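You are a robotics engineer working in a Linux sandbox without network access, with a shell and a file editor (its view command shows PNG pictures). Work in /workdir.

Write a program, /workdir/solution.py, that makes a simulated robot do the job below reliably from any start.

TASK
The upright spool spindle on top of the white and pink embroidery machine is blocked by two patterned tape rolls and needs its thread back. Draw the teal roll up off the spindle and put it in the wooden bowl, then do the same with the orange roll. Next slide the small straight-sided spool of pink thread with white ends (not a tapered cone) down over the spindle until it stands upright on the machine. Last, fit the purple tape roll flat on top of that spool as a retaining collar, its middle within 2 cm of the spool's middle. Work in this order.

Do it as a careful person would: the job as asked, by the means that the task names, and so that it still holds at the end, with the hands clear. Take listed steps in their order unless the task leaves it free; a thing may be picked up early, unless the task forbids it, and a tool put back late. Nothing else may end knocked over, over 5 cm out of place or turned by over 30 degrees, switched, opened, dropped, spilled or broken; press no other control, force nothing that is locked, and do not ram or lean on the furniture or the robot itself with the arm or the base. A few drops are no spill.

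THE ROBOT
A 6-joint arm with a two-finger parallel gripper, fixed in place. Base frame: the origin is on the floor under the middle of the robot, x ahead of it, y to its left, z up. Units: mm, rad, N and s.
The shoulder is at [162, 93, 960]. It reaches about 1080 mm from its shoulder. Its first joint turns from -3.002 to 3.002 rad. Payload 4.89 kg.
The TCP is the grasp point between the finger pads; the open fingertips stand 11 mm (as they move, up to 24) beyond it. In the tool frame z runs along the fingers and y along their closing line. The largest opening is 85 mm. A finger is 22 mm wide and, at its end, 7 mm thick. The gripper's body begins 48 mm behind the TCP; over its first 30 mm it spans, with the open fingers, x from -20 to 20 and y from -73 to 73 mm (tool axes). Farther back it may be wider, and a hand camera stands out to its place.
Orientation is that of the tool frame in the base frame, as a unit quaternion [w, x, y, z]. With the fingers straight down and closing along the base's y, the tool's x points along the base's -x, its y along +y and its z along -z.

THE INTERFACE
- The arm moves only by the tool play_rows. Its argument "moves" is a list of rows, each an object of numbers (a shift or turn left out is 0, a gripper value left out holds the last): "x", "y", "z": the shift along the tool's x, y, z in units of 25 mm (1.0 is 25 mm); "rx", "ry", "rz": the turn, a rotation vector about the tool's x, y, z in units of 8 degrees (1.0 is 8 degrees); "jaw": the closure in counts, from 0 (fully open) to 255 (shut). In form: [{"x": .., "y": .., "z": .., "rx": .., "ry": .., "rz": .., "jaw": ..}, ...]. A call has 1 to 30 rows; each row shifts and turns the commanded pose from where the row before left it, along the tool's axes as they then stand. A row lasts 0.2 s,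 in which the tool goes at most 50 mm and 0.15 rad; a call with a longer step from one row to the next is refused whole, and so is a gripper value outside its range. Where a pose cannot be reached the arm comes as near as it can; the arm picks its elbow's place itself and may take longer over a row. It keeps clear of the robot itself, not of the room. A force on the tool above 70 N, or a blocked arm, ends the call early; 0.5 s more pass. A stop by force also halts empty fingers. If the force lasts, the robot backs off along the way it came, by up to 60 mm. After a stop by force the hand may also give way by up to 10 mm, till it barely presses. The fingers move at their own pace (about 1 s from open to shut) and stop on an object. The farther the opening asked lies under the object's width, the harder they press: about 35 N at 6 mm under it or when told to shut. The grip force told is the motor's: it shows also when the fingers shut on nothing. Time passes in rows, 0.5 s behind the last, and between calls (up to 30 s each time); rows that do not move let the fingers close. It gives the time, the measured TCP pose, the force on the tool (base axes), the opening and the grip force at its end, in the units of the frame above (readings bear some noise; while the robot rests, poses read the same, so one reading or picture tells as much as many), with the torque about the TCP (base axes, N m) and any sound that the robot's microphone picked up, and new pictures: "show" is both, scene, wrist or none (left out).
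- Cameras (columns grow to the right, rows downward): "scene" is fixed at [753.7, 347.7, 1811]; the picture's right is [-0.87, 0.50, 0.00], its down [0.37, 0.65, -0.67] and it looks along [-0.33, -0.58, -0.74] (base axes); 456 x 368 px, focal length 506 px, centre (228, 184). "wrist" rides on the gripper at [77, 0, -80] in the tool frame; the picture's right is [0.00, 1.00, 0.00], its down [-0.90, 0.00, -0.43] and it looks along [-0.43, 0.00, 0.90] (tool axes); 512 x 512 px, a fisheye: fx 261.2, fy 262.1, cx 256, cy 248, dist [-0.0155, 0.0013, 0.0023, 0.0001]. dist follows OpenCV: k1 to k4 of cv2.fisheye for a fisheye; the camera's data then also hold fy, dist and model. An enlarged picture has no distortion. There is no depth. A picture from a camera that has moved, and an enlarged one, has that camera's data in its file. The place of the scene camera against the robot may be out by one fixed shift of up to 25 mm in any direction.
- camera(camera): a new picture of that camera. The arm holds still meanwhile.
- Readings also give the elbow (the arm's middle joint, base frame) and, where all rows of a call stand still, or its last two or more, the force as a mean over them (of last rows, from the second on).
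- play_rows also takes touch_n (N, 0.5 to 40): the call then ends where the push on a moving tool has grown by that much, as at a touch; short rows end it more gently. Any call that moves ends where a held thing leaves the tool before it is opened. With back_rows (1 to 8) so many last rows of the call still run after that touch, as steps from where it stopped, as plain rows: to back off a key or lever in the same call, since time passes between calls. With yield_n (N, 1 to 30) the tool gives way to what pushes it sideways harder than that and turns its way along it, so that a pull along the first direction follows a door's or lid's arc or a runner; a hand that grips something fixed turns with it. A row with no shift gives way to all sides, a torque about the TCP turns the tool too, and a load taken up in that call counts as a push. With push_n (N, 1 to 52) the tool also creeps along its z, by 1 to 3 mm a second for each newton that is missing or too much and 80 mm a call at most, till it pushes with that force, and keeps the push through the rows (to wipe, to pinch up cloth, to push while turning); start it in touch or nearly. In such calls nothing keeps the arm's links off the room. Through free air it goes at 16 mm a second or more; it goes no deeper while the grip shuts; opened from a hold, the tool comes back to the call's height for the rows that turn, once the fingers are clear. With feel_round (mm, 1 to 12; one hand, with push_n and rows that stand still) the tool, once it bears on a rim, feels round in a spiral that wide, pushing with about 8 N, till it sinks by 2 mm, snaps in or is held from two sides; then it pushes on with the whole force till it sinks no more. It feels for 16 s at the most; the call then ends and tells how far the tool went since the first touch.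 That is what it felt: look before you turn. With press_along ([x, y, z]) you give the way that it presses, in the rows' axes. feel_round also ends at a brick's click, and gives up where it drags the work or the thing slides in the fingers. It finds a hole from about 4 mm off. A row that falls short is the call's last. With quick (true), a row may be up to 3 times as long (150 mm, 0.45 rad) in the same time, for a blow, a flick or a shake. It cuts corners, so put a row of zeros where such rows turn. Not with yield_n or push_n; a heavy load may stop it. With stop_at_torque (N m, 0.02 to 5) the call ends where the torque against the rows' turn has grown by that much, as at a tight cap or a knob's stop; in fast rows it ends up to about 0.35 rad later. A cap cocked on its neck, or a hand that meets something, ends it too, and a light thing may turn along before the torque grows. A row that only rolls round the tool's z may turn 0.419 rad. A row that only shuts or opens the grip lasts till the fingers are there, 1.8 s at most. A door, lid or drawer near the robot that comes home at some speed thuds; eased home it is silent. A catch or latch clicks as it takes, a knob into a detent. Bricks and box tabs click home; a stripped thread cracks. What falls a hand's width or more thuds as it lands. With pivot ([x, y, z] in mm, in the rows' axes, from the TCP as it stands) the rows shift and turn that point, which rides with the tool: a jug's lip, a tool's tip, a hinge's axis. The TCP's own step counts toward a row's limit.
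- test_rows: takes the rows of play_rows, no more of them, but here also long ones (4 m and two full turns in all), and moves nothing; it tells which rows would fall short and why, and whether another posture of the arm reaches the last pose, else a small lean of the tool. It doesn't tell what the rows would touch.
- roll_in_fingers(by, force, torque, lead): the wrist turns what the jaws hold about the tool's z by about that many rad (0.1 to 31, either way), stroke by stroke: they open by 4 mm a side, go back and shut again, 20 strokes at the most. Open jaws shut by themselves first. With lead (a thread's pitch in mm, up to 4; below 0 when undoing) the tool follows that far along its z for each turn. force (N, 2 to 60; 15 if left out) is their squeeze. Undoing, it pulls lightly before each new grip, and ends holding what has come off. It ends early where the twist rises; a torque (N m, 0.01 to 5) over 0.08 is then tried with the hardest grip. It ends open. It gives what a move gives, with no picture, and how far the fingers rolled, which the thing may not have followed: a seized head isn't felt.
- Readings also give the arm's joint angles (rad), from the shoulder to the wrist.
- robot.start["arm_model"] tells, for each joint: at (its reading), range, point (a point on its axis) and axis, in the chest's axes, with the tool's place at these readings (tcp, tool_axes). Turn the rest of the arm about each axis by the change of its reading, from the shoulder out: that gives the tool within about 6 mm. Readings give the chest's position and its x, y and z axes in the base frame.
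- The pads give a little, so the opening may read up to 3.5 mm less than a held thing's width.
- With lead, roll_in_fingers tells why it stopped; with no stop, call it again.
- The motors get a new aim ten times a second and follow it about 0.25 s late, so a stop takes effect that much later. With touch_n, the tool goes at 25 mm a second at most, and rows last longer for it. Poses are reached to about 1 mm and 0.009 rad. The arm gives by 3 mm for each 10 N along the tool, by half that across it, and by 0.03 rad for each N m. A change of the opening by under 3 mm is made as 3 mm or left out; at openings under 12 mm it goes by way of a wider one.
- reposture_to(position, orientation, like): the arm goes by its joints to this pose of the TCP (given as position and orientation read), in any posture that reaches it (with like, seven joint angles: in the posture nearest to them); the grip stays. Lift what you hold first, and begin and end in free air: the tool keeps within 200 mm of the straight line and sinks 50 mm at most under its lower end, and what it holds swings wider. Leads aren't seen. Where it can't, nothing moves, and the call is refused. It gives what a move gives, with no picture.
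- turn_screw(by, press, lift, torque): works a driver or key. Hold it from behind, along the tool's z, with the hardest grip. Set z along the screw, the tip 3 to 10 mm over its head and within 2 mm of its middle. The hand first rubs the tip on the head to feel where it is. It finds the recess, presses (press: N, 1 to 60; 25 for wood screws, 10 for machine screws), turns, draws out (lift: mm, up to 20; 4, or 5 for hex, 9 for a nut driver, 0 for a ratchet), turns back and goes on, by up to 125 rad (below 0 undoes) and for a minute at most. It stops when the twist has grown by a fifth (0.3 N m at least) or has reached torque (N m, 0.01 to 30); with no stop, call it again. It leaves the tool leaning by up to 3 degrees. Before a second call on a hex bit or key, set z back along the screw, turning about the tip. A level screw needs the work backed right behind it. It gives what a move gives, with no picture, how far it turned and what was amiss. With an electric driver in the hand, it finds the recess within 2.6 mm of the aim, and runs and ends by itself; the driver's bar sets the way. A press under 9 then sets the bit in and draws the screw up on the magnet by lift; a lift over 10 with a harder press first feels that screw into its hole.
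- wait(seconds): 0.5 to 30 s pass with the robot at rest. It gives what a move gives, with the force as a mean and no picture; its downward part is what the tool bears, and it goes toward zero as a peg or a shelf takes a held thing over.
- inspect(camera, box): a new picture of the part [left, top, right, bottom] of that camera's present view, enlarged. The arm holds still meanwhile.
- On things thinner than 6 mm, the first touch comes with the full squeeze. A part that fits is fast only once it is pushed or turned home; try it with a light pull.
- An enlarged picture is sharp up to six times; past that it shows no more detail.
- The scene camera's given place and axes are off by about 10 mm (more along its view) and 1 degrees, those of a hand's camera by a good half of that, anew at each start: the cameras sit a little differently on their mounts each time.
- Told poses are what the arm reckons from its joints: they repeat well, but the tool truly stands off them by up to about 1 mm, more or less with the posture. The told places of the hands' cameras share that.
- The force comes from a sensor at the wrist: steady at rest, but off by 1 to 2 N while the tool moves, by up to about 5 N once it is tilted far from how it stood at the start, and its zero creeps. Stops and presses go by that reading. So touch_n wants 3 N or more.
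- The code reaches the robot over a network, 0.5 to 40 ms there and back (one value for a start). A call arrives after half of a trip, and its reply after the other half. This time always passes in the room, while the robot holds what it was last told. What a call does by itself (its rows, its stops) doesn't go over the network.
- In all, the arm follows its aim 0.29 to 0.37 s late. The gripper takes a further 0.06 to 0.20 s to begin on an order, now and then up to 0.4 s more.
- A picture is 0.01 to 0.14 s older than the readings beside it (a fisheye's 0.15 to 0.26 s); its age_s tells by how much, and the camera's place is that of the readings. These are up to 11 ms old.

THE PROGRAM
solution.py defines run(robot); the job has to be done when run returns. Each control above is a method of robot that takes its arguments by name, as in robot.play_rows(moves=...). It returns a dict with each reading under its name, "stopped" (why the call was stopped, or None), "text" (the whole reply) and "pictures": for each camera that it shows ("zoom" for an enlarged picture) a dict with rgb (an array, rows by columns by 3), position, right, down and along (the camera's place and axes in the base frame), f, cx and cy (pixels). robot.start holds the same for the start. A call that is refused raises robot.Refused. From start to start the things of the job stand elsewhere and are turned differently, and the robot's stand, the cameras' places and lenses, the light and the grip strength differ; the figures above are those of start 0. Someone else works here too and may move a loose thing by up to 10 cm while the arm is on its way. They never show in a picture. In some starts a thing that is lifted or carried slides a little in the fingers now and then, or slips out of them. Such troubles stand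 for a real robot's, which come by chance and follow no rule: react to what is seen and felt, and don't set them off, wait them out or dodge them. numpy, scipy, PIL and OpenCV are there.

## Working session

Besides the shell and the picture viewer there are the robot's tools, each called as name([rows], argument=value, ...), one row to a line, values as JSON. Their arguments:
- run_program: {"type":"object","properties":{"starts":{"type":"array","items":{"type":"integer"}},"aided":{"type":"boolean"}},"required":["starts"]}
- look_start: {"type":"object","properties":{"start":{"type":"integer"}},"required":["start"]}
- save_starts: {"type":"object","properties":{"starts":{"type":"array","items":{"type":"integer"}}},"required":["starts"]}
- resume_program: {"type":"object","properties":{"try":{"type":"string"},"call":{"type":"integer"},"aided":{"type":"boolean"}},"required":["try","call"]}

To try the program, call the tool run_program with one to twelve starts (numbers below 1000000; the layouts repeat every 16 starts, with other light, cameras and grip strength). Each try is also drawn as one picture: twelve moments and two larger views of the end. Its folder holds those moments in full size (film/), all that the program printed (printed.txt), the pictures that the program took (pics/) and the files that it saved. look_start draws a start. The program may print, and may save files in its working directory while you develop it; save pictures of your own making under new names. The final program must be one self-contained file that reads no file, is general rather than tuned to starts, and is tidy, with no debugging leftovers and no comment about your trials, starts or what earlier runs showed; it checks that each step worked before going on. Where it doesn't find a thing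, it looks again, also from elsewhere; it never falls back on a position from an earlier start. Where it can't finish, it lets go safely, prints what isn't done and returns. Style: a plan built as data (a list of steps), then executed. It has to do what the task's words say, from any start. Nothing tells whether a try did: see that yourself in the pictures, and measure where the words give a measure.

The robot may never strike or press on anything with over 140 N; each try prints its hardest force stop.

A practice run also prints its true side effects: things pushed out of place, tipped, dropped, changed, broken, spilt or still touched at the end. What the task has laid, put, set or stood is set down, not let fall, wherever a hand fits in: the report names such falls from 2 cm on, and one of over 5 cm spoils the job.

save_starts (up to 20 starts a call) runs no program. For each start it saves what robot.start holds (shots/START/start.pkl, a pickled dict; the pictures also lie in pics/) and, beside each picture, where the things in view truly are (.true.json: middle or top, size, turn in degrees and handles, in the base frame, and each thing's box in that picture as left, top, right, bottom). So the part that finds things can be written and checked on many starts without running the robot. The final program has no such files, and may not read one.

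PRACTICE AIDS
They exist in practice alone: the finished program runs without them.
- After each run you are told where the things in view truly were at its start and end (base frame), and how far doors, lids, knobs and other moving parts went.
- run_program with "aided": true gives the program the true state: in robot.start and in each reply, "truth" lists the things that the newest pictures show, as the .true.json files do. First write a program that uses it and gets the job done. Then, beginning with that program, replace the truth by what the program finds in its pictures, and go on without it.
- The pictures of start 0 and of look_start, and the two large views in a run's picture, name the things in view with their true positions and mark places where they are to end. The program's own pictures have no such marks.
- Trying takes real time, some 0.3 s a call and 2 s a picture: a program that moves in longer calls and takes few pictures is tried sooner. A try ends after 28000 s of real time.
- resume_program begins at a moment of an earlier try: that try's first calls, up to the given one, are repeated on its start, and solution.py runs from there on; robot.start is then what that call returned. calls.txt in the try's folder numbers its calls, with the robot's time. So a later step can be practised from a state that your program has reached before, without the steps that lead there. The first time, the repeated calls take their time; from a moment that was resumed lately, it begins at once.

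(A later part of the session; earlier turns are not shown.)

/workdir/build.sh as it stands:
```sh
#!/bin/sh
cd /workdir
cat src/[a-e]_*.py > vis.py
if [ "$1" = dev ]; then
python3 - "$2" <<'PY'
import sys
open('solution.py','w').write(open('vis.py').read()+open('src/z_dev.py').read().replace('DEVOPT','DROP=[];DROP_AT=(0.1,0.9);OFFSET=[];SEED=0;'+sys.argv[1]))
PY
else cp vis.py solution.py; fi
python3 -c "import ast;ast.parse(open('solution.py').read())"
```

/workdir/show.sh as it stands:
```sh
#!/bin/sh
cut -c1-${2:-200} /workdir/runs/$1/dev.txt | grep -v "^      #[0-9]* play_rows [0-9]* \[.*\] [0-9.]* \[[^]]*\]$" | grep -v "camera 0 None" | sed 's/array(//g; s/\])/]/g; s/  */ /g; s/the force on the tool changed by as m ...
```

```bash
cd /workdir && ./show.sh 009_start24 170; for s in 26 29; do grep -E "area_in|spot_winder|spot_bowl|identify|fit_spindle" runs/009_start$s/dev.txt | cut -c1-150; done
```

```text
find the machine
 truth ( tape, [730.0, -10.0, 1177.0], 0) ( bowl, [790.0, -407.0, 906.0], 0) ( tape, [730.0, -10.0, 1162.0], 0) (spool, [482.0, -240.0, 903.0], 0) ( tape, 
calibrate the hands camera
 calibrate [ 8.1 -1.2 0.6] [ 729.1 -10. 1181.5] 0.16
 #29 play_rows 17 [728.8, -9.3, 1208.4] 33.6 [0.7, -0.2, 0.8] stopped in row 13: TOUCH
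 calibrate [ 7.9 -3.3 4.3] [ 729.2 -9.9 1177.4] 0.16
MOUNT 7.91486 -3.28981 4.34381 0.00011 0.01627 -0.00914 1.01214 0.98819 1.00002
find the things on the bench
 spot_winder #38 ([ 578.7, -548.9, 936.9], 0.0, 0.93)
 spot_bowl #38 ([ 788.2, -407.9, 928.9], 0.0, 0.58)
 identify #40 pink spool [ 476.9 -239. 897.4] ([ 480.7, -240.7, 904.1], 0.5, 0.97)
 identify #42 purple roll [ 532.4 -349.1 889.3] ([ 532.7, -349.5, 886.6], 7.1, 0.96)
put the teal roll in the bowl
 cheapest #43 [ 729.2 -9.9 1194. ] [0. 0. 0.] [ 21.4 11.9 296.4]
 examine #48 teal roll [ 729.2 -9.9 1177.4] ([ 728.8, -10.2, 1177.8], 0.3, 0.96)
 cheapest #48 [ 728.8 -10.2 1194.4] [0. 0. 0.] [ 21.8 11.9 296.8]
 examine #51 teal roll [ 728.8 -10.2 1177.8] ([ 729.1, -10. , 1177.6], 0.3, 0.93)
 truth ( tape, [729.0, -11.0, 1252.0], 0)
 look_at_held #55 [ 0.5 0. 16.9] -0.3 1.0 [ 728.1 -11. 1251.5]
 cheapest #55 [ 783.9 -400.6 919.1] [-60. -32. 0.] [28.5 4.2 18. ]
 truth ( tape, [768.0, -374.0, 969.0], 32)
 look_at_held #60 [ 0.5 -0.7 16.5] -0.0 0.99 [ 767.8 -374.2 968.7]
 spot_bowl #62 ([ 789.2, -409.9, 928.9], 0.0, 0.37)
 cheapest #62 [ 785.6 -402.3 918.8] [-60. -32. 0.] [27.7 4. 17.7]
 #64 play_rows 26 [786.1, -402.2, 918.4] 50.0 [-0.2, -0.1, 0.7] stopped in row 26: TOUCH
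 truth ( tape, [790.0, -410.0, 904.0], 32)
 spot_bowl #67 None
 truth ( tape, [794.0, -415.0, 892.0], 0)
 spot_bowl #72 ([ 789.2, -408.9, 928.9], 0.0, 0.44)
 area_in_bowl teal roll 519
put the orange roll in the bowl
 cheapest #73 [ 729.2 -9.9 1179. ] [0. 0. 0.] [ 6.4 24.1 281.4]
 examine #79 orange roll [ 729.2 -9.9 1162.4] ([ 728.6, -10.3, 1162.8], 0.2, 0.92)
 cheapest #79 [ 728.6 -10.3 1179.4] [0. 0. 0.] [ 6.8 24.3 281.8]
 examine #82 orange roll [ 728.6 -10.3 1162.8] ([ 729.1, -10.4, 1162.4], 0.2, 0.91)
 truth ( tape, [729.0, -11.0, 1237.0], 0)
 look_at_held #86 [ 0.1 0. 17.1] 0.1 0.95 [ 728.3 -11.3 1237. ]
 cheapest #86 [ 784.1 -400.3 934.6] [-60. -36. 0.] [22.6 12.7 33.7]
 truth ( tape, [767.0, -370.0, 982.0], 36)
 look_at_held #91 [-0.2 -0.6 16.7] 0.1 0.97 [ 766. -370.5 982.3]
 spot_bowl #93 ([ 789.2, -408.9, 928.9], 0.0, 0.39)
 cheapest #93 [ 784.7 -400. 934.2] [-60. -36. 0.] [22.9 12. 33.2]
 truth ( tape, [794.0, -416.0, 892.0], 0) ( tape, [788.0, -408.0, 918.0], 36)
 spot_bowl #96 None
 truth ( tape, [788.0, -408.0, 907.0], 0)
 spot_bowl #101 ([ 789.2, -408.9, 928.9], 0.0, 0.5)
 area_in_bowl orange roll 441
measure the bare spindle
 fit_spindle ([ 729.2, -7.8, 1182.4], 0.0, 0.65)
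slide the pink spool onto the spindle
 cheapest #112 [ 480.7 -240.7 911.7] [0. 0. 0.] [56.3 60.6 10.3]
 spot_bowl #116 None
 examine #118 pink spool [ 480.7 -240.7 904.1] ([ 481.2, -240.1, 903. ], 0.2, 0.93)
 cheapest #118 [ 481.2 -240.1 910.5] [0. 0. 0.] [55.2 60.7 9.1]
 examine #122 pink spool [ 481.2 -240.1 903. ] ([ 481.9, -240.2, 902.6], 0.5, 0.95)
 truth (spool, [482.0, -240.0, 978.0], 1)
 look_at_held #126 [-0.7 -0.3 7.9] -0.6 0.96 [ 481.8 -240.2 977.2]
 truth (spool, [729.0, -9.0, 1254.0], 1)
 look_at_held #130 [-0.5 -0.3 7.8] -0.4 0.89 [ 728.4 -9. 1254.2]
 truth (spool, [730.0, -7.0, 1239.0], 1)
 look_at_held #133 [-0.6 -0.2 8. ] -0.4 0.79 [ 729.5 -7.6 1238.9]
 #134 play_rows 22 [729.0, -6.9, 1185.9] 32.3 [0.6, -0.4, 0.9] stopped in row 22: TOUCH
 truth (spool, [730.0, -7.0, 1178.0], 1)
 look_at_held #137 [-0.7 -0.4 8.3] -0.5 0.74 [ 729.8 -7.3 1177.6]
 truth (spool, [731.0, -7.0, 1178.0], 0)
 examine #142 pink spool [ 729.2 -7.8 1177.9] ([ 729.7, -7.5, 1178.1], 0.2, 0.77)
 it sits 0.7 mm off the spindles axis, tilted by 0.2 degrees
fit the purple roll on top of the spool
 cheapest #143 [ 532.7 -349.5 903.2] [0. 0. 0.] [ 53.9 151. 5.6]
 spot_bowl #147 ([ 793.2, -407.8, 928.9], 0.0, 0.3)
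 examine #149 purple roll [ 532.7 -349.5 886.6] ([ 533.2, -348.1, 887.9], 0.4, 0.99)
 cheapest #149 [ 533.2 -348.1 904.5] [0. 0. 0.] [ 55.6 154.7 6.9]
 examine #153 purple roll [ 533.2 -348.1 887.9] ([ 533.3, -347.9, 887.6], 0.2, 0.99)
 truth ( tape, [534.0, -348.0, 961.0], 1)
 look_at_held #157 [ 0.5 -0.3 17.4] -0.4 0.99 [ 532.9 -348.3 961. ]
 truth ( tape, [731.0, -8.0, 1238.0], 0)
 look_at_held #161 [ 0.5 -0.2 17.3] -0.4 0.97 [ 729.7 -8.2 1238.1]
 truth ( tape, [730.0, -7.0, 1223.0], 0)
 look_at_held #166 [ 0.7 -0.6 17. ] -0.4 0.97 [ 729.1 -7.9 1223.5]
 #167 play_rows 7 [730.1, -6.4, 1225.7] 48.7 [0.9, -0.2, 1.0] stopped in row 7: TOUCH
 truth ( tape, [731.0, -7.0, 1209.0], 0)
 look_at_held #170 [ 0.5 -0.3 17.2] -0.5 0.97 [ 730.1 -6.8 1208.4]
 truth ( tape, [731.0, -7.0, 1208.0], 0)
 examine #175 purple roll [ 729.2 -7.8 1208.4] ([ 729.8, -6.8, 1208.8], 0.2, 0.97)
 it sits 1.2 mm off the spindles axis, tilted by 0.2 degrees
let go and take the hand away
all done
     spot_winder #38 (array([ 580. , -446.5,  936.6]), 0.0, 0.96) (0.1s)
     spot_bowl #38 (array([ 648.5, -168. ,  928.6]), 0.0, 0.54) (0.5s)
     identify #40 pink spool [ 451.5 -131.1  899.9] (array([ 456.1, -132.5,  904.3]), 0.7, 1.0) (0.8s)
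     identify #42 purple roll [ 511.2 -316.2  888.9] (array([ 518.5, -322.4,  886.9]), 0.3, 0.99) (0.7s)
     spot_bowl #61 (array([ 648.5, -168. ,  928.6]), 0.0, 0.36) (0.5s)
     spot_bowl #65 (array([ 648.5, -168. ,  928.6]), 0.0, 0.25) (0.5s)
     spot_bowl #70 (array([ 648.5, -168. ,  928.6]), 0.0, 0.48) (0.5s)
     area_in_bowl teal roll 596
     spot_bowl #92 (array([ 649.5, -169. ,  928.6]), 0.0, 0.4) (0.5s)
     spot_bowl #97 (array([ 649.5, -168. ,  928.6]), 0.0, 0.42) (0.5s)
     spot_bowl #102 (array([ 649.5, -168. ,  928.6]), 0.0, 0.55) (0.5s)
     area_in_bowl orange roll 349
     fit_spindle (array([ 729.5,   93.9, 1182.1]), 0.0, 0.48)
     spot_bowl #118 None (0.5s)
     spot_bowl #151 (array([ 650.5, -167.1,  928.6]), 0.0, 0.39) (0.5s)
     spot_winder #38 (array([ 580.1, -547.3,  937. ]), 0.0, 0.97) (0.1s)
     spot_bowl #38 (array([ 655.1, -319.7,  929. ]), 0.0, 0.53) (0.5s)
     identify #40 pink spool [ 733.  -931.6  899.4] None (4.2s)
     identify #42 pink spool [1074.   206.3 1086. ] None (5.5s)
     identify #44 pink spool [ 550.2 -265.7  898.7] (array([ 549.9, -265.5,  904.6]), 2.9, 1.0) (0.9s)
     identify #46 purple roll [ 516.6 -344.7  887.9] (array([ 517.4, -343.9,  887.2]), 4.7, 0.98) (0.7s)
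     spot_bowl #65 (array([ 656.1, -320.7,  929. ]), 0.0, 0.44) (0.5s)
     spot_bowl #69 (array([ 656.1, -319.7,  929. ]), 0.0, 0.28) (0.5s)
     spot_bowl #74 (array([ 656.1, -320.7,  929. ]), 0.0, 0.48) (0.5s)
     area_in_bowl teal roll 566
     spot_bowl #95 (array([ 656.1, -320.7,  929. ]), 0.0, 0.45) (0.4s)
     spot_bowl #99 (array([ 656.1, -319.7,  929. ]), 0.0, 0.29) (0.5s)
     spot_bowl #104 (array([ 656.1, -320.7,  929. ]), 0.0, 0.49) (0.5s)
     area_in_bowl orange roll 410
     fit_spindle (array([ 729.2,   -6.7, 1182.5]), 0.0, 0.62)
     spot_bowl #120 None (0.5s)
     spot_bowl #150 (array([ 658.2, -319.7,  929. ]), 0.0, 0.41) (0.5s)
```

```bash
cd /workdir && ./build.sh dev "DROP=['pink'];DROP_AT=(0.05,0.6);SEED=1"
```

```text
(no output)
```

run_program(starts=[1,2,4], aided=true)

```text
start 1: the program ran to its end; ended at 301 s after 206 calls; force stops 0; side effects: none; picture: runs/010_start1/film.png
truly, at the start (base frame, mm): washi tape middle [730.0, -10.0, 1177.0], turned 90.0 degrees; bead bowl middle [726.0, -325.0, 906.0], turned 169.0 degrees; washi tape middle [730.0, -10.0, 1162.0], turned 90.0 degrees; embroidery thread spool middle [463.0, -270.0, 903.0], turned 52.0 degrees; embroidery machine spool pin top [730.0, -8.0, 1155.0], turned -90.0 degrees; washi tape middle [510.0, -396.0, 887.0], turned -149.0 degrees
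truly, at the end (base frame, mm): washi tape middle [727.0, -326.0, 892.0], turned 90.0 degrees; bead bowl middle [726.0, -325.0, 906.0], turned 169.0 degrees; washi tape middle [724.0, -327.0, 907.0], turned 90.0 degrees; embroidery thread spool middle [730.0, -7.0, 1178.0], turned 56.0 degrees; washi tape middle [730.0, -7.0, 1208.0], turned -120.0 degrees; embroidery machine handwheel middle [720.0, -140.0, 1090.0], turned to 0.0 degrees (shut 0.0, open 360.0); embroidery machine sew button middle [656.0, -78.0, 990.0], slid to -0.0 (shut 0.0, open 4.0); embroidery machine power switch middle [465.0, -93.0, 903.0], turned to -25.0 degrees (shut -25.0, open 25.0); embroidery machine foot lever middle [675.0, 170.0, 1057.0], turned to 0.0 degrees (shut 0.0, open 50.0); embroidery machine hoop carriage middle [565.0, 122.0, 938.0], slid to 0.0 (shut -2.0, open 170.0); thread spool middle [944.0, -102.0, 1453.0], turned -85.0 degrees
truly, parts that move: embroidery machine handwheel turns from 0 (shut) to 360 (open) degrees: 0 at the start, 0 to 0 on the way, 0 at the end; embroidery machine foot lever turns from 0 (shut) to 50 (open) degrees: 0 at the start, 0 to 0 on the way, 0 at the end; embroidery machine sew button slides from 0 (shut) to 4 (open) mm: -0 at the start, -0 to -0 on the way, -0 at the end; embroidery machine hoop carriage slides from -2 (shut) to 170 (open) mm: 0 at the start, 0 to 0 on the way, 0 at the end; yarn winder swift turns from 0 (shut) to 360 (open) degrees: -0 at the start, -0 to -0 on the way, -0 at the end; yarn winder spindle turns from 0 (shut) to 360 (open) degrees: 0 at the start, 0 to 0 on the way, 0 at the end; embroidery machine power switch turns from -25 (shut) to 25 (open) degrees: -25 at the start, -25 to -25 on the way, -25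 at the end; embroidery machine needle bar slides from -1 (shut) to 21 (open) mm: -0 at the start, -0 to -0 on the way, -0 at the end
  the pink spool slipped out of the fingers
  the pink spool is not where it was
all done

start 2: the program ran to its end; ended at 343 s after 227 calls; force stops 0; side effects: none; picture: runs/010_start2/film.png
truly, at the start (base frame, mm): washi tape middle [630.0, 40.0, 1177.0], turned 90.0 degrees; bead bowl middle [511.0, -157.0, 906.0], turned 138.0 degrees; washi tape middle [630.0, 40.0, 1162.0], turned 90.0 degrees; embroidery thread spool middle [379.0, -159.0, 903.0], turned 84.0 degrees; embroidery machine spool pin top [630.0, 42.0, 1155.0], turned -90.0 degrees; washi tape middle [456.0, -301.0, 887.0], turned -132.0 degrees; embroidery machine foot lever middle [575.0, 220.0, 1057.0], turned to 0.0 degrees (shut 0.0, open 50.0)
truly, at the end (base frame, mm): washi tape middle [513.0, -158.0, 892.0], turned 105.0 degrees; bead bowl middle [511.0, -157.0, 906.0], turned 138.0 degrees; washi tape middle [512.0, -159.0, 907.0], turned 105.0 degrees; embroidery thread spool middle [630.0, 41.0, 1178.0], turned 98.0 degrees; embroidery machine spool pin top [630.0, 42.0, 1155.0], turned -90.0 degrees; washi tape middle [630.0, 41.0, 1208.0], turned -121.0 degrees; embroidery machine handwheel middle [620.0, -90.0, 1090.0], turned to 0.0 degrees (shut 0.0, open 360.0); embroidery machine sew button middle [556.0, -28.0, 990.0], slid to -0.0 (shut 0.0, open 4.0); embroidery machine power switch middle [365.0, -43.0, 903.0], turned to -25.0 degrees (shut -25.0, open 25.0); embroidery machine foot lever middle [575.0, 220.0, 1057.0], turned to 0.0 degrees (shut 0.0, open 50.0); embroidery machine hoop carriage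 middle [465.0, 172.0, 938.0], slid to 0.0 (shut -2.0, open 170.0); thread spool middle [844.0, -52.0, 1453.0], turned -85.0 degrees
truly, parts that move: embroidery machine foot lever turns from 0 (shut) to 50 (open) degrees: 0 at the start, 0 to 0 on the way, 0 at the end; embroidery machine handwheel turns from 0 (shut) to 360 (open) degrees: 0 at the start, 0 to 0 on the way, 0 at the end; embroidery machine sew button slides from 0 (shut) to 4 (open) mm: -0 at the start, -0 to -0 on the way, -0 at the end; embroidery machine hoop carriage slides from -2 (shut) to 170 (open) mm: 0 at the start, 0 to 0 on the way, 0 at the end; yarn winder swift turns from 0 (shut) to 360 (open) degrees: -0 at the start, -0 to -0 on the way, -0 at the end; yarn winder spindle turns from 0 (shut) to 360 (open) degrees: 0 at the start, 0 to 0 on the way, 0 at the end; embroidery machine power switch turns from -25 (shut) to 25 (open) degrees: -25 at the start, -25 to -25 on the way, -25 at the end; embroidery machine presser foot slides from 0 (shut) to 18 (open) mm: -0 at the start, -0 to -0 on the way, -0 at the end
  the pink spool slipped out of the fingers
all done

start 4: the program ran to its end; ended at 338 s after 222 calls; force stops 0; side effects: none; picture: runs/010_start4/film.png
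truly, at the start (base frame, mm): washi tape middle [730.0, 90.0, 1177.0], turned 90.0 degrees; bead bowl middle [648.0, -92.0, 906.0], turned 173.0 degrees; washi tape middle [730.0, 90.0, 1162.0], turned 90.0 degrees; embroidery thread spool middle [509.0, -121.0, 903.0], turned -128.0 degrees; embroidery machine spool pin top [730.0, 92.0, 1155.0], turned -90.0 degrees; washi tape middle [470.0, -310.0, 887.0], turned -126.0 degrees
truly, at the end (base frame, mm): washi tape middle [651.0, -92.0, 892.0], turned 135.0 degrees; bead bowl middle [649.0, -92.0, 906.0], turned 173.0 degrees; washi tape middle [648.0, -93.0, 907.0], turned 121.0 degrees; embroidery thread spool middle [730.0, 92.0, 1178.0], turned -68.0 degrees; embroidery machine spool pin top [730.0, 92.0, 1155.0], turned -90.0 degrees; washi tape middle [730.0, 93.0, 1208.0], turned -120.0 degrees; embroidery machine handwheel middle [720.0, -40.0, 1090.0], turned to 0.0 degrees (shut 0.0, open 360.0); embroidery machine sew button middle [656.0, 22.0, 990.0], slid to -0.0 (shut 0.0, open 4.0); embroidery machine power switch middle [465.0, 7.0, 903.0], turned to -25.0 degrees (shut -25.0, open 25.0); embroidery machine foot lever middle [674.0, 270.0, 1057.0], turned to 0.0 degrees (shut 0.0, open 50.0); embroidery machine hoop carriage middle [565.0, 222.0, 938.0], slid to 0.0 (shut -2.0, open 170.0); thread spool middle [944.0, -2.0, 1453.0], turned -85.0 degrees
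truly, parts that move: embroidery machine handwheel turns from 0 (shut) to 360 (open) degrees: 0 at the start, 0 to 0 on the way, 0 at the end; embroidery machine foot lever turns from 0 (shut) to 50 (open) degrees: 0 at the start, 0 to 0 on the way, 0 at the end; embroidery machine sew button slides from 0 (shut) to 4 (open) mm: -0 at the start, -0 to -0 on the way, -0 at the end; embroidery machine hoop carriage slides from -2 (shut) to 170 (open) mm: 0 at the start, 0 to 0 on the way, 0 at the end; yarn winder swift turns from 0 (shut) to 360 (open) degrees: -0 at the start, -0 to -0 on the way, -0 at the end; yarn winder spindle turns from 0 (shut) to 360 (open) degrees: 0 at the start, 0 to 0 on the way, 0 at the end; embroidery machine power switch turns from -25 (shut) to 25 (open) degrees: -25 at the start, -25 to -25 on the way, -25 at the end; embroidery machine needle bar slides from -1 (shut) to 21 (open) mm: -0 at the start, -0 to -0 on the way, -0 at the end
  the pink spool slipped out of the fingers
all done
```

```bash
cd /workdir && for s in 1 2 4; do echo == $s; ./show.sh 010_start$s 170 | sed -n '/DEV DROP/,/fit the purple/p' | head -40; done
```

```text
== 1
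DEV DROP pink spool [ 506.8 -202.5 1046.5]
 #127 play_rows 2 [529.5, -181.0, 1078.6] 44.7 [0.2, 0.2, -0.1] heard: thud
 the pink spool slipped out of the fingers
 truth (spool, [506.0, -205.0, 903.0], 0)
 identify #136 pink spool [ 504.2 -200.1 899. ] ([ 506.4, -203.4, 904. ], 0.7, 1.0)
 cheapest #136 [ 506.4 -203.4 911.5] [0. 0. 0.] [ 22.3 118.3 10.2]
 truth (spool, [474.0, -270.0, 903.0], 0)
 spot_bowl #139 None
 examine #141 pink spool [ 506.4 -203.4 904. ] None
 the pink spool is not where it was
 identify #146 pink spool [ 471.1 -268.3 899.1] ([ 475.7, -268.4, 904.3], 0.5, 0.97)
 cheapest #146 [ 475.7 -268.4 911.8] [0. 0. 0.] [81.9 66.7 10.5]
 spot_bowl #149 None
 examine #151 pink spool [ 475.7 -268.4 904.3] ([ 475.2, -268.9, 902.7], 0.1, 0.94)
 cheapest #151 [ 475.2 -268.9 910.2] [0. 0. 0.] [81.8 65.4 8.9]
 examine #155 pink spool [ 475.2 -268.9 902.7] ([ 475.2, -268.9, 902.2], 0.4, 0.94)
 truth (spool, [474.0, -269.0, 977.0], 0)
 look_at_held #159 [-0.4 0.5 8. ] -0.6 0.89 [ 475.4 -268.8 976.6]
 truth (spool, [729.0, -8.0, 1255.0], 1)
 look_at_held #163 [-0.7 0.2 7.8] -0.5 0.86 [ 730.6 -7.8 1254.2]
 truth (spool, [730.0, -7.0, 1239.0], 0)
 look_at_held #166 [-0.5 0.4 7.9] -0.5 0.83 [ 731. -6.4 1238.5]
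 #167 play_rows 22 [730.4, -6.8, 1185.2] 32.3 [0.8, 0.0, 1.2] stopped in row 22: TOUCH
 truth (spool, [730.0, -7.0, 1178.0], 0)
 look_at_held #170 [-0.7 0.6 8.2] -0.6 0.76 [ 731.1 -6.2 1177.2]
 examine #175 pink spool [ 730.7 -6.7 1177.9] ([ 730.5, -6.1, 1178.4], 0.1, 0.78)
 it sits 0.7 mm off the spindles axis, tilted by 0.1 degrees
fit the purple roll on top of the spool
== 2
DEV DROP pink spool [ 492.5 -8.5 1186.9]
 #131 play_rows 2 [525.6, 4.7, 1212.6] 44.4 [-0.4, 0.5, -0.9] heard: thud, thud
 the pink spool slipped out of the fingers
 truth (spool, [455.0, -8.0, 950.0], 90)
 identify #140 pink spool [455.6 -9. 949.1] ([455.8, -7.5, 948.4], 89.9, 0.77)
 cheapest #140 [446.1 -6.7 965.3] [ -5.1 -29.9 -0. ] [11.9 69.5 62.9]
 spot_bowl #143 ([ 511.3, -160.4, 928.6], 0.0, 0.53)
 examine #145 pink spool [455.8 -7.5 948.4] ([455.8, -8.4, 949.6], 89.8, 0.87)
 cheapest #145 [446. -7.6 966.5] [ -5.1 -30.2 -0. ] [13.1 70.9 64.1]
 examine #148 pink spool [455.8 -8.4 949.6] ([455.2, -8.4, 950.1], 90.0, 0.88)
 truth (spool, [417.0, -3.0, 1014.0], 90)
 look_at_held #152 [ 0.7 -0.1 18.4] 60.0 0.91 [ 417.3 -3. 1014.1]
 cheapest #152 [ 644.3 -250.1 911.2] [30. 60. 0.] [33.5 61.2 12.5]
 truth (spool, [686.0, -225.0, 941.0], 0)
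 look_at_held #157 [-0.6 -0.4 19. ] 60.6 0.85 [ 686.2 -225.7 939.5]
 spot_bowl #159 ([ 509.3, -157.4, 928.6], 0.0, 0.48)
 cheapest #159 [ 644.3 -249.9 912.5] [30. 60.6 -0. ] [35.2 63.8 13.9]
 #160 play_rows 26 [647.2, -248.5, 911.3] 30.4 [-1.8, -1.6, 1.7] stopped in row 26: TOUCH
 cheapest #165 [ 633.4 -256.7 908.8] [0. 0. 0.] [53.2 56.7 7.8]
 truth (spool, [633.0, -256.0, 903.0], 0)
 spot_bowl #168 ([ 509.3, -157.4, 928.6], 0.0, 0.42)
 examine #170 pink spool [ 633.4 -256.7 901.3] ([ 633.3, -256.6, 903. ], 0.2, 0.93)
 cheapest #170 [ 633.3 -256.6 910.5] [0. 0. 0.] [53.5 56.9 9.5]
 examine #173 pink spool [ 633.3 -256.6 903. ] ([ 633.8, -256.7, 902.3], 0.5, 0.95)
 truth (spool, [633.0, -256.0, 975.0], 0)
 look_at_held #177 [-0.5 -0.2 10.1] -0.1 0.89 [ 633.4 -256.9 973.8]
 truth (spool, [631.0, 42.0, 1255.0], 0)
 look_at_held #181 [-0.6 0. 9.7] -0.1 0.8 [ 631.6 41.5 1253.8]
 truth (spool, [630.0, 41.0, 1239.0], 0)
 look_at_held #187 [-0.7 -0.3 10.1] -0.1 0.81 [ 630.6 40.9 1237.9]
 #188 play_rows 22 [630.2, 41.0, 1187.2] 32.4 [0.6, -0.8, 0.4] stopped in row 22: TOUCH
 truth (spool, [630.0, 41.0, 1178.0], 1)
 look_at_held #191 [-0.4 -0.1 9.9] -0.1 0.75 [ 630.6 40.9 1177.3]
 truth (spool, [630.0, 41.0, 1178.0], 0)
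 examine #196 pink spool [ 630.3 41.6 1177.6] ([ 630.3, 40.6, 1177.9], 0.2, 0.77)
 it sits 1.1 mm off the spindles axis, tilted by 0.2 degrees
fit the purple roll on top of the spool
== 4
DEV DROP pink spool [ 555. -41.1 1083.6]
 #130 play_rows 2 [579.7, -21.6, 1115.2] 44.9 [-0.7, 0.3, -0.8] heard: thud
 the pink spool slipped out of the fingers
 truth (spool, [456.0, -445.0, 895.0], 90)
 identify #139 pink spool [ 453.6 -451. 898.2] ([ 454.4, -446.7, 893.6], 89.7, 0.91)
 cheapest #139 [ 449.2 -460.9 906. ] [-90.2 48.7 15.3] [ 20. 105.1 9.4]
 spot_bowl #142 None
 examine #144 pink spool [ 454.4 -446.7 893.6] ([ 454.8, -446.5, 894.8], 89.8, 0.99)
 cheapest #144 [ 449.6 -460.8 907.1] [-89.9 49.1 15.4] [ 19.7 104.9 9.4]
 examine #148 pink spool [ 454.8 -446.5 894.8] ([ 454.5, -447.7, 896.5], 87.1, 0.91)
 truth (spool, [436.0, -498.0, 944.0], 90)
 look_at_held #152 [ 0.2 -0.4 18.1] -37.4 0.9 [ 434.7 -500.5 944.3]
 cheapest #152 [ 518.7 -208.5 917.2] [ 0. -37.4 0. ] [101.5 47.5 15. ]
 truth (spool, [487.0, -209.0, 960.0], 3)
 look_at_held #155 [-0.1 -0.5 21.9] -40.1 0.93 [ 486.4 -209.9 959.2]
 spot_bowl #157 None
 cheapest #157 [ 515.3 -208.3 919.4] [ 0. -40.1 0. ] [103.3 47.4 17.5]
 #159 play_rows 26 [513.1, -208.1, 919.1] 30.4 [-1.2, 0.9, 0.5] stopped in row 26: TOUCH
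 cheapest #164 [ 527.4 -208.6 910. ] [0. 0. 0.] [98.1 58.3 8.9]
 truth (spool, [528.0, -208.0, 903.0], 0)
 spot_bowl #167 ([648.5, -93.9, 928.7], 0.0, 0.29)
 examine #169 pink spool [ 527.4 -208.6 902.5] ([ 526.9, -208.7, 902.9], 0.1, 0.93)
 cheapest #169 [ 526.9 -208.7 910.4] [0. 0. 0.] [98.2 58. 9.3]
 examine #172 pink spool [ 526.9 -208.7 902.9] ([ 527.4, -208.8, 902.4], 0.4, 0.91)
 truth (spool, [528.0, -208.0, 978.0], 1)
 look_at_held #176 [-0.6 -0.7 8.3] -0.6 0.9 [ 527.4 -209.4 976.8]
 truth (spool, [729.0, 92.0, 1255.0], 1)
 look_at_held #180 [-0.5 -0.8 8.3] -0.5 0.86 [ 729.3 91. 1254.2]
 truth (spool, [730.0, 92.0, 1239.0], 1)
 look_at_held #183 [-0.3 -1. 8.2] -0.5 0.89 [ 729.3 90.7 1238.4]
 truth (spool, [730.0, 92.0, 1178.0], 1)
 look_at_held #186 [-0.5 -0.6 8.3] -0.5 0.81 [ 729.7 91. 1177.2]
 truth (spool, [730.0, 92.0, 1178.0], 0)
 examine #191 pink spool [ 729.5 91.1 1177.7] ([ 729.3, 91.1, 1177.8], 0.1, 0.8)
 it sits 0.3 mm off the spindles axis, tilted by 0.1 degrees
fit the purple roll on top of the spool
```

```bash
cd /workdir && ./build.sh dev "DROP=['teal','orange','pink','purple'];DROP_AT=(0.03,0.97);SEED=2"
```

```text
(no output)
```

run_program(starts=[0,3,6,7], aided=true)

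```text
start 0: the program ran to its end; ended at 466 s after 307 calls; force stops 0; side effects: stitcher spool was dropped, not set down; washi s2 was dropped, not set down; washi s3 was dropped, not set down; picture: runs/011_start0/film.png
truly, at the start (base frame, mm): washi tape middle [630.0, -10.0, 1177.0], turned 90.0 degrees; bead bowl middle [619.0, -410.0, 906.0], turned -71.0 degrees; washi tape middle [630.0, -10.0, 1162.0], turned 90.0 degrees; embroidery thread spool middle [398.0, -276.0, 903.0], turned 3.0 degrees; embroidery machine spool pin top [630.0, -8.0, 1155.0], turned -90.0 degrees; washi tape middle [436.0, -351.0, 887.0], turned 118.0 degrees; embroidery machine handwheel middle [620.0, -140.0, 1090.0], turned to 0.0 degrees (shut 0.0, open 360.0); embroidery machine sew button middle [556.0, -78.0, 990.0], slid to -0.0 (shut 0.0, open 4.0)
truly, at the end (base frame, mm): washi tape middle [619.0, -411.0, 892.0], turned 105.0 degrees; bead bowl middle [619.0, -410.0, 906.0], turned -71.0 degrees; washi tape middle [619.0, -412.0, 907.0], turned -45.0 degrees; embroidery thread spool middle [630.0, -8.0, 1178.0], turned 86.0 degrees; embroidery machine spool pin top [630.0, -8.0, 1155.0], turned -90.0 degrees; washi tape middle [630.0, -8.0, 1208.0], turned 120.0 degrees; embroidery machine handwheel middle [620.0, -140.0, 1090.0], turned to 0.0 degrees (shut 0.0, open 360.0); embroidery machine sew button middle [556.0, -78.0, 990.0], slid to -0.0 (shut 0.0, open 4.0); embroidery machine power switch middle [365.0, -93.0, 903.0], turned to -25.0 degrees (shut -25.0, open 25.0); embroidery machine foot lever middle [575.0, 170.0, 1057.0], turned to 0.0 degrees (shut 0.0, open 50.0); embroidery machine hoop carriage middle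 [465.0, 122.0, 938.0], slid to 0.0 (shut -2.0, open 170.0)
truly, parts that move: embroidery machine handwheel turns from 0 (shut) to 360 (open) degrees: 0 at the start, 0 to 0 on the way, 0 at the end; embroidery machine sew button slides from 0 (shut) to 4 (open) mm: -0 at the start, -0 to -0 on the way, -0 at the end; embroidery machine foot lever turns from 0 (shut) to 50 (open) degrees: 0 at the start, 0 to 0 on the way, 0 at the end; embroidery machine hoop carriage slides from -2 (shut) to 170 (open) mm: 0 at the start, 0 to 0 on the way, 0 at the end; yarn winder swift turns from 0 (shut) to 360 (open) degrees: -0 at the start, -0 to -0 on the way, -0 at the end; yarn winder spindle turns from 0 (shut) to 360 (open) degrees: 0 at the start, 0 to 0 on the way, 0 at the end; embroidery machine power switch turns from -25 (shut) to 25 (open) degrees: -25 at the start, -25 to -25 on the way, -25 at the end; embroidery machine needle bar slides from -1 (shut) to 21 (open) mm: -0 at the start, -0 to -0 on the way, -0 at the end
  the teal roll slipped out of the fingers
  the orange roll slipped out of the fingers
  the pink spool slipped out of the fingers
  the purple roll slipped out of the fingers
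all done

start 3: the program ran to its end; ended at 433 s after 307 calls; force stops 0; side effects: washi s3 was dropped, not set down; washi tape was let fall 30 cm into its place; picture: runs/011_start3/film.png
truly, at the start (base frame, mm): washi tape middle [630.0, 90.0, 1177.0], turned 90.0 degrees; bead bowl middle [755.0, -317.0, 906.0], turned -94.0 degrees; washi tape middle [630.0, 90.0, 1162.0], turned 90.0 degrees; embroidery thread spool middle [387.0, -192.0, 903.0], turned 73.0 degrees; embroidery machine spool pin top [630.0, 92.0, 1155.0], turned -90.0 degrees; washi tape middle [389.0, -291.0, 887.0], turned -22.0 degrees; embroidery machine handwheel middle [620.0, -40.0, 1090.0], turned to 0.0 degrees (shut 0.0, open 360.0)
truly, at the end (base frame, mm): washi tape middle [754.0, -319.0, 892.0], turned 60.0 degrees; bead bowl middle [756.0, -317.0, 906.0], turned -94.0 degrees; washi tape middle [623.0, -228.0, 887.0], turned -4.0 degrees; embroidery thread spool middle [387.0, -192.0, 903.0], turned 73.0 degrees; embroidery machine spool pin top [630.0, 92.0, 1155.0], turned -90.0 degrees; washi tape middle [389.0, -291.0, 887.0], turned -22.0 degrees; embroidery machine handwheel middle [620.0, -40.0, 1090.0], turned to -0.0 degrees (shut 0.0, open 360.0); embroidery machine sew button middle [556.0, 22.0, 990.0], slid to -0.0 (shut 0.0, open 4.0); embroidery machine power switch middle [365.0, 7.0, 903.0], turned to -25.0 degrees (shut -25.0, open 25.0); embroidery machine foot lever middle [574.0, 270.0, 1057.0], turned to 0.0 degrees (shut 0.0, open 50.0); embroidery machine hoop carriage middle [465.0, 222.0, 938.0], slid to 0.0 (shut -2.0, open 170.0); thread spool middle [844.0, -2.0, 1453.0], turned -85.0 degrees
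truly, parts that move: embroidery machine handwheel turns from 0 (shut) to 360 (open) degrees: 0 at the start, 0 to 0 on the way, -0 at the end; embroidery machine sew button slides from 0 (shut) to 4 (open) mm: -0 at the start, -0 to -0 on the way, -0 at the end; embroidery machine foot lever turns from 0 (shut) to 50 (open) degrees: 0 at the start, 0 to 0 on the way, 0 at the end; embroidery machine hoop carriage slides from -2 (shut) to 170 (open) mm: 0 at the start, 0 to 0 on the way, 0 at the end; embroidery machine power switch turns from -25 (shut) to 25 (open) degrees: -25 at the start, -25 to -25 on the way, -25 at the end; yarn winder swift turns from 0 (shut) to 360 (open) degrees: -0 at the start, -0 to -0 on the way, -0 at the end; yarn winder spindle turns from 0 (shut) to 360 (open) degrees: 0 at the start, 0 to 0 on the way, 0 at the end; embroidery machine presser foot slides from 0 (shut) to 18 (open) mm: -0 at the start, -0 to -0 on the way, -0 at the end
  the teal roll slipped out of the fingers
  the orange roll slipped out of the fingers
  cannot find the orange roll
  cannot find the orange roll
  cannot find the orange roll
  cannot find the orange roll
  cannot find the orange roll
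NOT DONE: put the orange roll in the bowl; measure the bare spindle; slide the pink spool onto the spindle; fit the purple roll on top of the spool

start 6: the program ran to its end; ended at 472 s after 313 calls; force stops 0; side effects: stitcher spool was dropped, not set down; washi s5 was dropped, not set down; washi s3 was dropped, not set down; picture: runs/011_start6/film.png
truly, at the start (base frame, mm): washi tape middle [630.0, 90.0, 1177.0], turned 90.0 degrees; bead bowl middle [778.0, -240.0, 906.0], turned 10.0 degrees; washi tape middle [630.0, 90.0, 1162.0], turned 90.0 degrees; embroidery thread spool middle [422.0, -115.0, 903.0], turned 111.0 degrees; embroidery machine spool pin top [630.0, 92.0, 1155.0], turned -90.0 degrees; washi tape middle [412.0, -240.0, 887.0], turned 41.0 degrees
truly, at the end (base frame, mm): washi tape middle [781.0, -251.0, 892.0], turned 26.0 degrees; bead bowl middle [778.0, -240.0, 906.0], turned 10.0 degrees; washi tape middle [777.0, -242.0, 907.0], turned -86.0 degrees; embroidery thread spool middle [629.0, 92.0, 1178.0], turned -143.0 degrees; embroidery machine spool pin top [630.0, 92.0, 1155.0], turned -90.0 degrees; washi tape middle [630.0, 92.0, 1208.0], turned 98.0 degrees; embroidery machine handwheel middle [620.0, -40.0, 1090.0], turned to 0.0 degrees (shut 0.0, open 360.0); embroidery machine sew button middle [556.0, 22.0, 990.0], slid to -0.0 (shut 0.0, open 4.0); embroidery machine power switch middle [365.0, 7.0, 903.0], turned to -25.0 degrees (shut -25.0, open 25.0); embroidery machine foot lever middle [574.0, 270.0, 1057.0], turned to 0.0 degrees (shut 0.0, open 50.0); embroidery machine presser foot middle [611.0, 222.0, 995.0], slid to -0.0 (shut 0.0, open 18.0); embroidery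 machine hoop carriage middle [465.0, 222.0, 938.0], slid to 0.0 (shut -2.0, open 170.0); thread spool middle [844.0, -2.0, 1453.0], turned -85.0 degrees
truly, parts that move: embroidery machine handwheel turns from 0 (shut) to 360 (open) degrees: 0 at the start, 0 to 0 on the way, 0 at the end; embroidery machine sew button slides from 0 (shut) to 4 (open) mm: -0 at the start, -0 to -0 on the way, -0 at the end; embroidery machine foot lever turns from 0 (shut) to 50 (open) degrees: 0 at the start, 0 to 0 on the way, 0 at the end; embroidery machine hoop carriage slides from -2 (shut) to 170 (open) mm: 0 at the start, 0 to 0 on the way, 0 at the end; yarn winder swift turns from 0 (shut) to 360 (open) degrees: -0 at the start, -0 to -0 on the way, -0 at the end; yarn winder spindle turns from 0 (shut) to 360 (open) degrees: 0 at the start, 0 to 0 on the way, 0 at the end; embroidery machine power switch turns from -25 (shut) to 25 (open) degrees: -25 at the start, -25 to -25 on the way, -25 at the end; embroidery machine needle bar slides from -1 (shut) to 21 (open) mm: -0 at the start, -0 to -0 on the way, -0 at the end
  the teal roll slipped out of the fingers
  the orange roll slipped out of the fingers
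  the pink spool slipped out of the fingers
  the purple roll slipped out of the fingers
all done

start 7: the program ran to its end; ended at 106 s after 78 calls; force stops 0; side effects: washi s5 was dropped, not set down; washi tape was let fall 10 cm into its place; picture: runs/011_start7/film.png
truly, at the start (base frame, mm): washi tape middle [630.0, 40.0, 1177.0], turned 90.0 degrees; bead bowl middle [598.0, -220.0, 906.0], turned 21.0 degrees; washi tape middle [630.0, 40.0, 1162.0], turned 90.0 degrees; embroidery thread spool middle [448.0, -232.0, 903.0], turned -134.0 degrees; embroidery machine spool pin top [630.0, 42.0, 1155.0], turned -90.0 degrees; washi tape middle [456.0, -318.0, 887.0], turned -137.0 degrees; embroidery machine foot lever middle [575.0, 220.0, 1057.0], turned to 0.0 degrees (shut 0.0, open 50.0); embroidery machine handwheel middle [620.0, -90.0, 1090.0], turned to 0.0 degrees (shut 0.0, open 360.0)
truly, at the end (base frame, mm): washi tape middle [604.0, -77.0, 1137.0], turned 113.0 degrees; bead bowl middle [598.0, -220.0, 906.0], turned 21.0 degrees; washi tape middle [630.0, 40.0, 1162.0], turned 90.0 degrees; embroidery thread spool middle [448.0, -232.0, 903.0], turned -134.0 degrees; washi tape middle [456.0, -318.0, 887.0], turned -137.0 degrees; embroidery machine handwheel middle [620.0, -90.0, 1090.0], turned to -0.0 degrees (shut 0.0, open 360.0); embroidery machine sew button middle [556.0, -28.0, 990.0], slid to -0.0 (shut 0.0, open 4.0); embroidery machine power switch middle [365.0, -43.0, 903.0], turned to -25.0 degrees (shut -25.0, open 25.0); embroidery machine needle bar middle [591.0, 172.0, 1021.0], slid to -0.0 (shut -1.0, open 21.0); embroidery machine foot lever middle [575.0, 220.0, 1057.0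], turned to 0.0 degrees (shut 0.0, open 50.0); embroidery machine hoop carriage middle [465.0, 172.0, 938.0], slid to 0.0 (shut -2.0, open 170.0); thread spool middle [844.0, -52.0, 1453.0], turned -85.0 degrees
truly, parts that move: embroidery machine foot lever turns from 0 (shut) to 50 (open) degrees: 0 at the start, 0 to 0 on the way, 0 at the end; embroidery machine handwheel turns from 0 (shut) to 360 (open) degrees: 0 at the start, 0 to 0 on the way, -0 at the end; embroidery machine sew button slides from 0 (shut) to 4 (open) mm: -0 at the start, -0 to -0 on the way, -0 at the end; embroidery machine hoop carriage slides from -2 (shut) to 170 (open) mm: 0 at the start, 0 to 0 on the way, 0 at the end; yarn winder swift turns from 0 (shut) to 360 (open) degrees: -0 at the start, -0 to -0 on the way, -0 at the end; yarn winder spindle turns from 0 (shut) to 360 (open) degrees: 0 at the start, 0 to 0 on the way, 0 at the end; embroidery machine power switch turns from -25 (shut) to 25 (open) degrees: -25 at the start, -25 to -25 on the way, -25 at the end; embroidery machine presser foot slides from 0 (shut) to 18 (open) mm: -0 at the start, -0 to -0 on the way, -0 at the end
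  the teal roll slipped out of the fingers
  there is no room for the hand
  there is no room for the hand
  there is no room for the hand
  there is no room for the hand
  there is no room for the hand
NOT DONE: put the teal roll in the bowl; put the orange roll in the bowl; measure the bare spindle; slide the pink spool onto the spindle; fit the purple roll on top of the spool
```

```bash
cd /workdir && for s in 3 7; do echo == $s; ./show.sh 011_start$s 190 | sed -n '/DEV DROP/,$p' | head -60; done; for s in 0 6; do grep -A4 "DEV DROP" runs/011_start$s/dev.txt | grep -E "DROP|truth|heard" | cut -c1-200; done
```

```text
== 3
DEV DROP teal roll [ 631.9 -19.4 1223.8]
 #61 play_rows 2 [639.3, -44.5, 1214.0] 62.1 [0.1, -0.2, -0.3] heard: thud
 the teal roll slipped out of the fingers
 truth ( tape, [670.0, -50.0, 902.0], 90)
 identify #70 teal roll [678.5 -44.4 888.1] ([669.3, -50.5, 900.8], 89.8, 0.96)
 cheapest #70 [661.9 -67.1 910.4] [-155.8 54.7 -36.3] [ 1.4 96.5 2.1]
 spot_bowl #74 None
 examine #76 teal roll [669.3 -50.5 900.8] ([669.1, -50.2, 900.6], 90.0, 0.94)
 cheapest #76 [661.8 -66.9 910.3] [-155.4 54.5 -36.1] [ 1.2 96.5 2. ]
 examine #79 teal roll [669.1 -50.2 900.6] ([669.1, -50.2, 901. ], 90.0, 0.95)
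 truth ( tape, [645.0, -108.0, 939.0], 90)
 look_at_held #83 [ 3. -0.4 21. ] -29.3 0.87 [ 644. -108.7 938. ]
 cheapest #83 [ 748.5 -310.9 918.8] [-60. -36. 0.] [24.6 2.6 18.1]
 truth ( tape, [731.0, -280.0, 959.0], 7)
 look_at_held #88 [ 5.2 -0.2 20.4] -29.3 0.86 [ 730. -279.2 959.4]
 spot_bowl #90 ([ 754.2, -319.6, 928.7], 0.0, 0.3)
 cheapest #90 [ 750.5 -312.8 919.6] [-60. -36. 0.] [22.4 3.3 18.9]
 #92 play_rows 26 [748.8, -310.4, 920.7] 43.2 [0.3, -0.8, -0.1] stopped in row 26: TOUCH
 truth ( tape, [753.0, -318.0, 901.0], 7) ( bowl, [756.0, -317.0, 906.0], 0)
 spot_bowl #95 None
 truth ( tape, [754.0, -319.0, 892.0], 0)
 spot_bowl #100 ([ 754.2, -319.6, 928.7], 0.0, 0.36)
 area_in_bowl teal roll 242
put the orange roll in the bowl
 cheapest #101 [ 629.2 90.4 1178.8] [0. 0. 0.] [ 6.4 24.1 281.4]
 examine #108 orange roll [ 629.2 90.4 1162.2] ([ 629. , 90.2, 1162.4], 0.2, 0.9)
 cheapest #108 [ 629. 90.2 1179. ] [0. 0. 0.] [ 6.6 24.2 281.6]
 examine #111 orange roll [ 629. 90.2 1162.4] ([ 629.1, 90. , 1162.1], 0.1, 0.91)
 truth ( tape, [629.0, 91.0, 1238.0], 0)
 look_at_held #115 [ 0.4 0.4 16.5] 0.1 0.97 [ 628.8 91.4 1237.3]
 cheapest #115 [ 756.1 -310.4 934.2] [-90. -36. -8.] [10.8 10.8 30. ]
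DEV DROP orange roll [ 627.2 -180. 1187.5]
 #118 play_rows 2 [649.0, -185.9, 1170.4] 62.1 [1.8, -0.7, 2.2] heard: thud
 the orange roll slipped out of the fingers
 truth ( tape, [623.0, -228.0, 887.0], 0)
 cannot find the orange roll
 cannot find the orange roll
 identify #200 orange roll [ 511.5 -442.8 950.3] None
 cannot find the orange roll
 cannot find the orange roll
 cannot find the orange roll
let go and take the hand away
NOT DONE: put the orange roll in the bowl; measure the bare spindle; slide the pink spool onto the spindle; fit the purple roll on top of the spool
== 7
DEV DROP teal roll [ 627.8 22.4 1246. ]
 the teal roll slipped out of the fingers
 truth ( tape, [604.0, -77.0, 1137.0], 0)
 identify #68 teal roll [ 586.9 -87.3 1143.4] None
 identify #73 teal roll [ 595.7 -88.6 1145.4] ([ 603.7, -75.9, 1136.4], 0.3, 0.97)
 there is no room for the hand
 there is no room for the hand
 there is no room for the hand
 there is no room for the hand
 there is no room for the hand
let go and take the hand away
NOT DONE: put the teal roll in the bowl; put the orange roll in the bowl; measure the bare spindle; slide the pink spool onto the spindle; fit the purple roll on top of the spool
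DEV DROP teal roll [ 607.6  -89.  1212.5]
DEV DROP orange roll [ 633.4 -216.8 1199.4]
      #114 play_rows 2 [623.8, -236.7, 1184.9] 61.9 [-0.3, -0.7, 0.9] heard: thud
DEV DROP pink spool [ 443.9 -181.5 1073.6]
      #209 play_rows 2 [469.1, -159.3, 1103.1] 44.7 [-0.2, -0.3, -1.0] heard: thud
DEV DROP purple roll [ 487.9 -289.2 1038.4]
      #268 play_rows 2 [504.5, -259.2, 1075.9] 55.2 [-0.5, -0.3, -0.3] heard: thud
DEV DROP teal roll [ 718.3  -24.8 1184. ]
      #57 play_rows 2 [720.3, -47.4, 1169.8] 62.0 [-0.3, 0.5, 0.2] heard: thud
DEV DROP orange roll [ 646.4  -52.2 1226.5]
      #118 play_rows 2 [660.3, -69.7, 1213.3] 62.0 [-0.6, 0.6, 1.0] heard: thud
DEV DROP pink spool [ 449.4  -64.6 1045.1]
      #184 play_rows 2 [471.0, -44.2, 1079.7] 42.8 [-0.5, 0.2, 0.3] heard: thud
DEV DROP purple roll [ 629.4   35.7 1243.4]
```

```bash
cd /workdir && ls runs/011_start3/pics | sed -n 1,200p | grep png | tr '\n' ' ' | cut -c1-1500; echo; ls runs/011_start7/pics | grep png | tr '\n' ' '; cat mont.py lib1.py
```

```text
000_scene.png 000_wrist.png 005_wrist.png 008_zoom.png 012_zoom.png 016_zoom.png 019_zoom.png 023_zoom.png 027_zoom.png 031_zoom.png 040_zoom.png 045_wrist.png 048_zoom.png 051_zoom.png 054_zoom.png 056_zoom.png 061_wrist.png 063_zoom.png 067_zoom.png 072_zoom.png 083_wrist.png 085_zoom.png 090_wrist.png 092_zoom.png 096_zoom.png 101_zoom.png 107_zoom.png 109_wrist.png 115_wrist.png 121_wrist.png 128_wrist.png 130_zoom.png 134_zoom.png 138_zoom.png 150_wrist.png 153_wrist.png 157_wrist.png 160_wrist.png 163_wrist.png 168_wrist.png 171_wrist.png 175_wrist.png 178_wrist.png 181_wrist.png 186_wrist.png 190_wrist.png 193_wrist.png 197_wrist.png 200_wrist.png 203_wrist.png 207_wrist.png 211_wrist.png 214_wrist.png 217_wrist.png 221_wrist.png 226_wrist.png 230_wrist.png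 232_zoom.png 236_wrist.png 239_wrist.png 242_wrist.png 245_wrist.png 250_wrist.png 253_wrist.png 256_wrist.png 259_wrist.png 263_wrist.png 268_wrist.png 272_wrist.png 275_wrist.png 279_wrist.png 282_wrist.png 285_wrist.png 289_wrist.png 292_wrist.png 296_wrist.png 299_wrist.png 302_wrist.png 306_wrist.png 311_wrist.png 314_wrist.png 317_wrist.png 320_wrist.png 323_wrist.png 327_wrist.png 331_wrist.png 334_wrist.png 337_wrist.png 340_wrist.png 346_wrist.png 

000_scene.png 000_wrist.png 006_wrist.png 008_zoom.png 013_zoom.png 016_zoom.png 020_zoom.png 024_zoom.png 028_zoom.png 032_zoom.png 041_zoom.png 046_wrist.png 049_zoom.png 051_zoom.png 054_zoom.png 059_wrist.png 061_zoom.png 065_zoom.png 070_zoom.png 081_wrist.png 083_zoom.png 087_wrist.png 089_zoom.png import sys, cv2, numpy as np
def mont(files,out,cols=3,size=512):
    ims=[]
    for f in files:
        im=cv2.imread(f) if isinstance(f,str) else f
        s=size/max(im.shape[:2]); im=cv2.resize(im,None,fx=s,fy=s,interpolation=cv2.INTER_AREA if s<1 else cv2.INTER_CUBIC)
        c=np.zeros((size,size,3),np.uint8); c[:im.shape[0],:im.shape[1]]=im[:size,:size]
        if isinstance(f,str): cv2.putText(c,'/'.join(f.split('/')[-3::2]),(3,14),0,0.45,(0,255,0),1)
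        ims.append(c)
    while len(ims)%cols: ims.append(np.zeros_like(ims[0]))
    cv2.imwrite(out,np.vstack([np.hstack(ims[i:i+cols]) for i in range(0,len(ims),cols)]))
if __name__=='__main__':
    mont(sys.argv[4:],sys.argv[1],int(sys.argv[2]),int(sys.argv[3]))
import glob, os, re
from lib0 import load
from vis import *
np.set_printoptions(precision=2, suppress=True, linewidth=200)
class Run:
    def __init__(s, d):
        s.d = d if d.startswith('runs') else 'runs/'+d
        calls=[l.split() for l in open(s.d+'/calls.txt')]
        ns=[int(c[0]) for c in calls if c[-1] in('camera','inspect')]
        fs=sorted(f[:-4] for f in glob.glob(s.d+'/pics/*.png') if not os.path.basename(f).startswith('000_'))
        fs.sort(key=lambda f:int(os.path.basename(f).split('_')[0]))
        s.files=dict(zip(ns,fs)); s.m=np.zeros(6); s.g=np.ones(3)
        t=open(s.d+'/dev.txt').read() if os.path.exists(s.d+'/dev.txt') else ''
        m=re.findall(r'MOUNT (.*)',t)
        if m:
            v=np.array(m[-1].split(),float); s.m=v[:6]; s.g=v[6:9]
    def view(s,n,m=None): return View(load(s.files[n]), s.m if m is None else m, s.g)
def draw(view, rims, top, axis, scale=2, col=(0,255,0), im=None):
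    if im is None: im=cv2.resize((view.rgb[...,::-1]*255).astype(np.uint8),None,fx=scale,fy=scale,interpolation=cv2.INTER_CUBIC)
    p,n,sh=rim_outlines(view,rims,np.array(top,float)[None],np.array(axis,float)[None],60)
    for q in p[0][sh[0]]: cv2.circle(im,tuple(int(round(v)) for v in (q+0.5)*scale-0.5),1,col,-1)
    return im
```

```bash
cd /workdir && P=runs/011_start3/pics; Q=runs/011_start7/pics; python3 mont.py m.png 3 512 $P/150_wrist.png $P/153_wrist.png $P/160_wrist.png $Q/081_wrist.png $Q/087_wrist.png $Q/089_zoom.png
```

```text
(no output)
```

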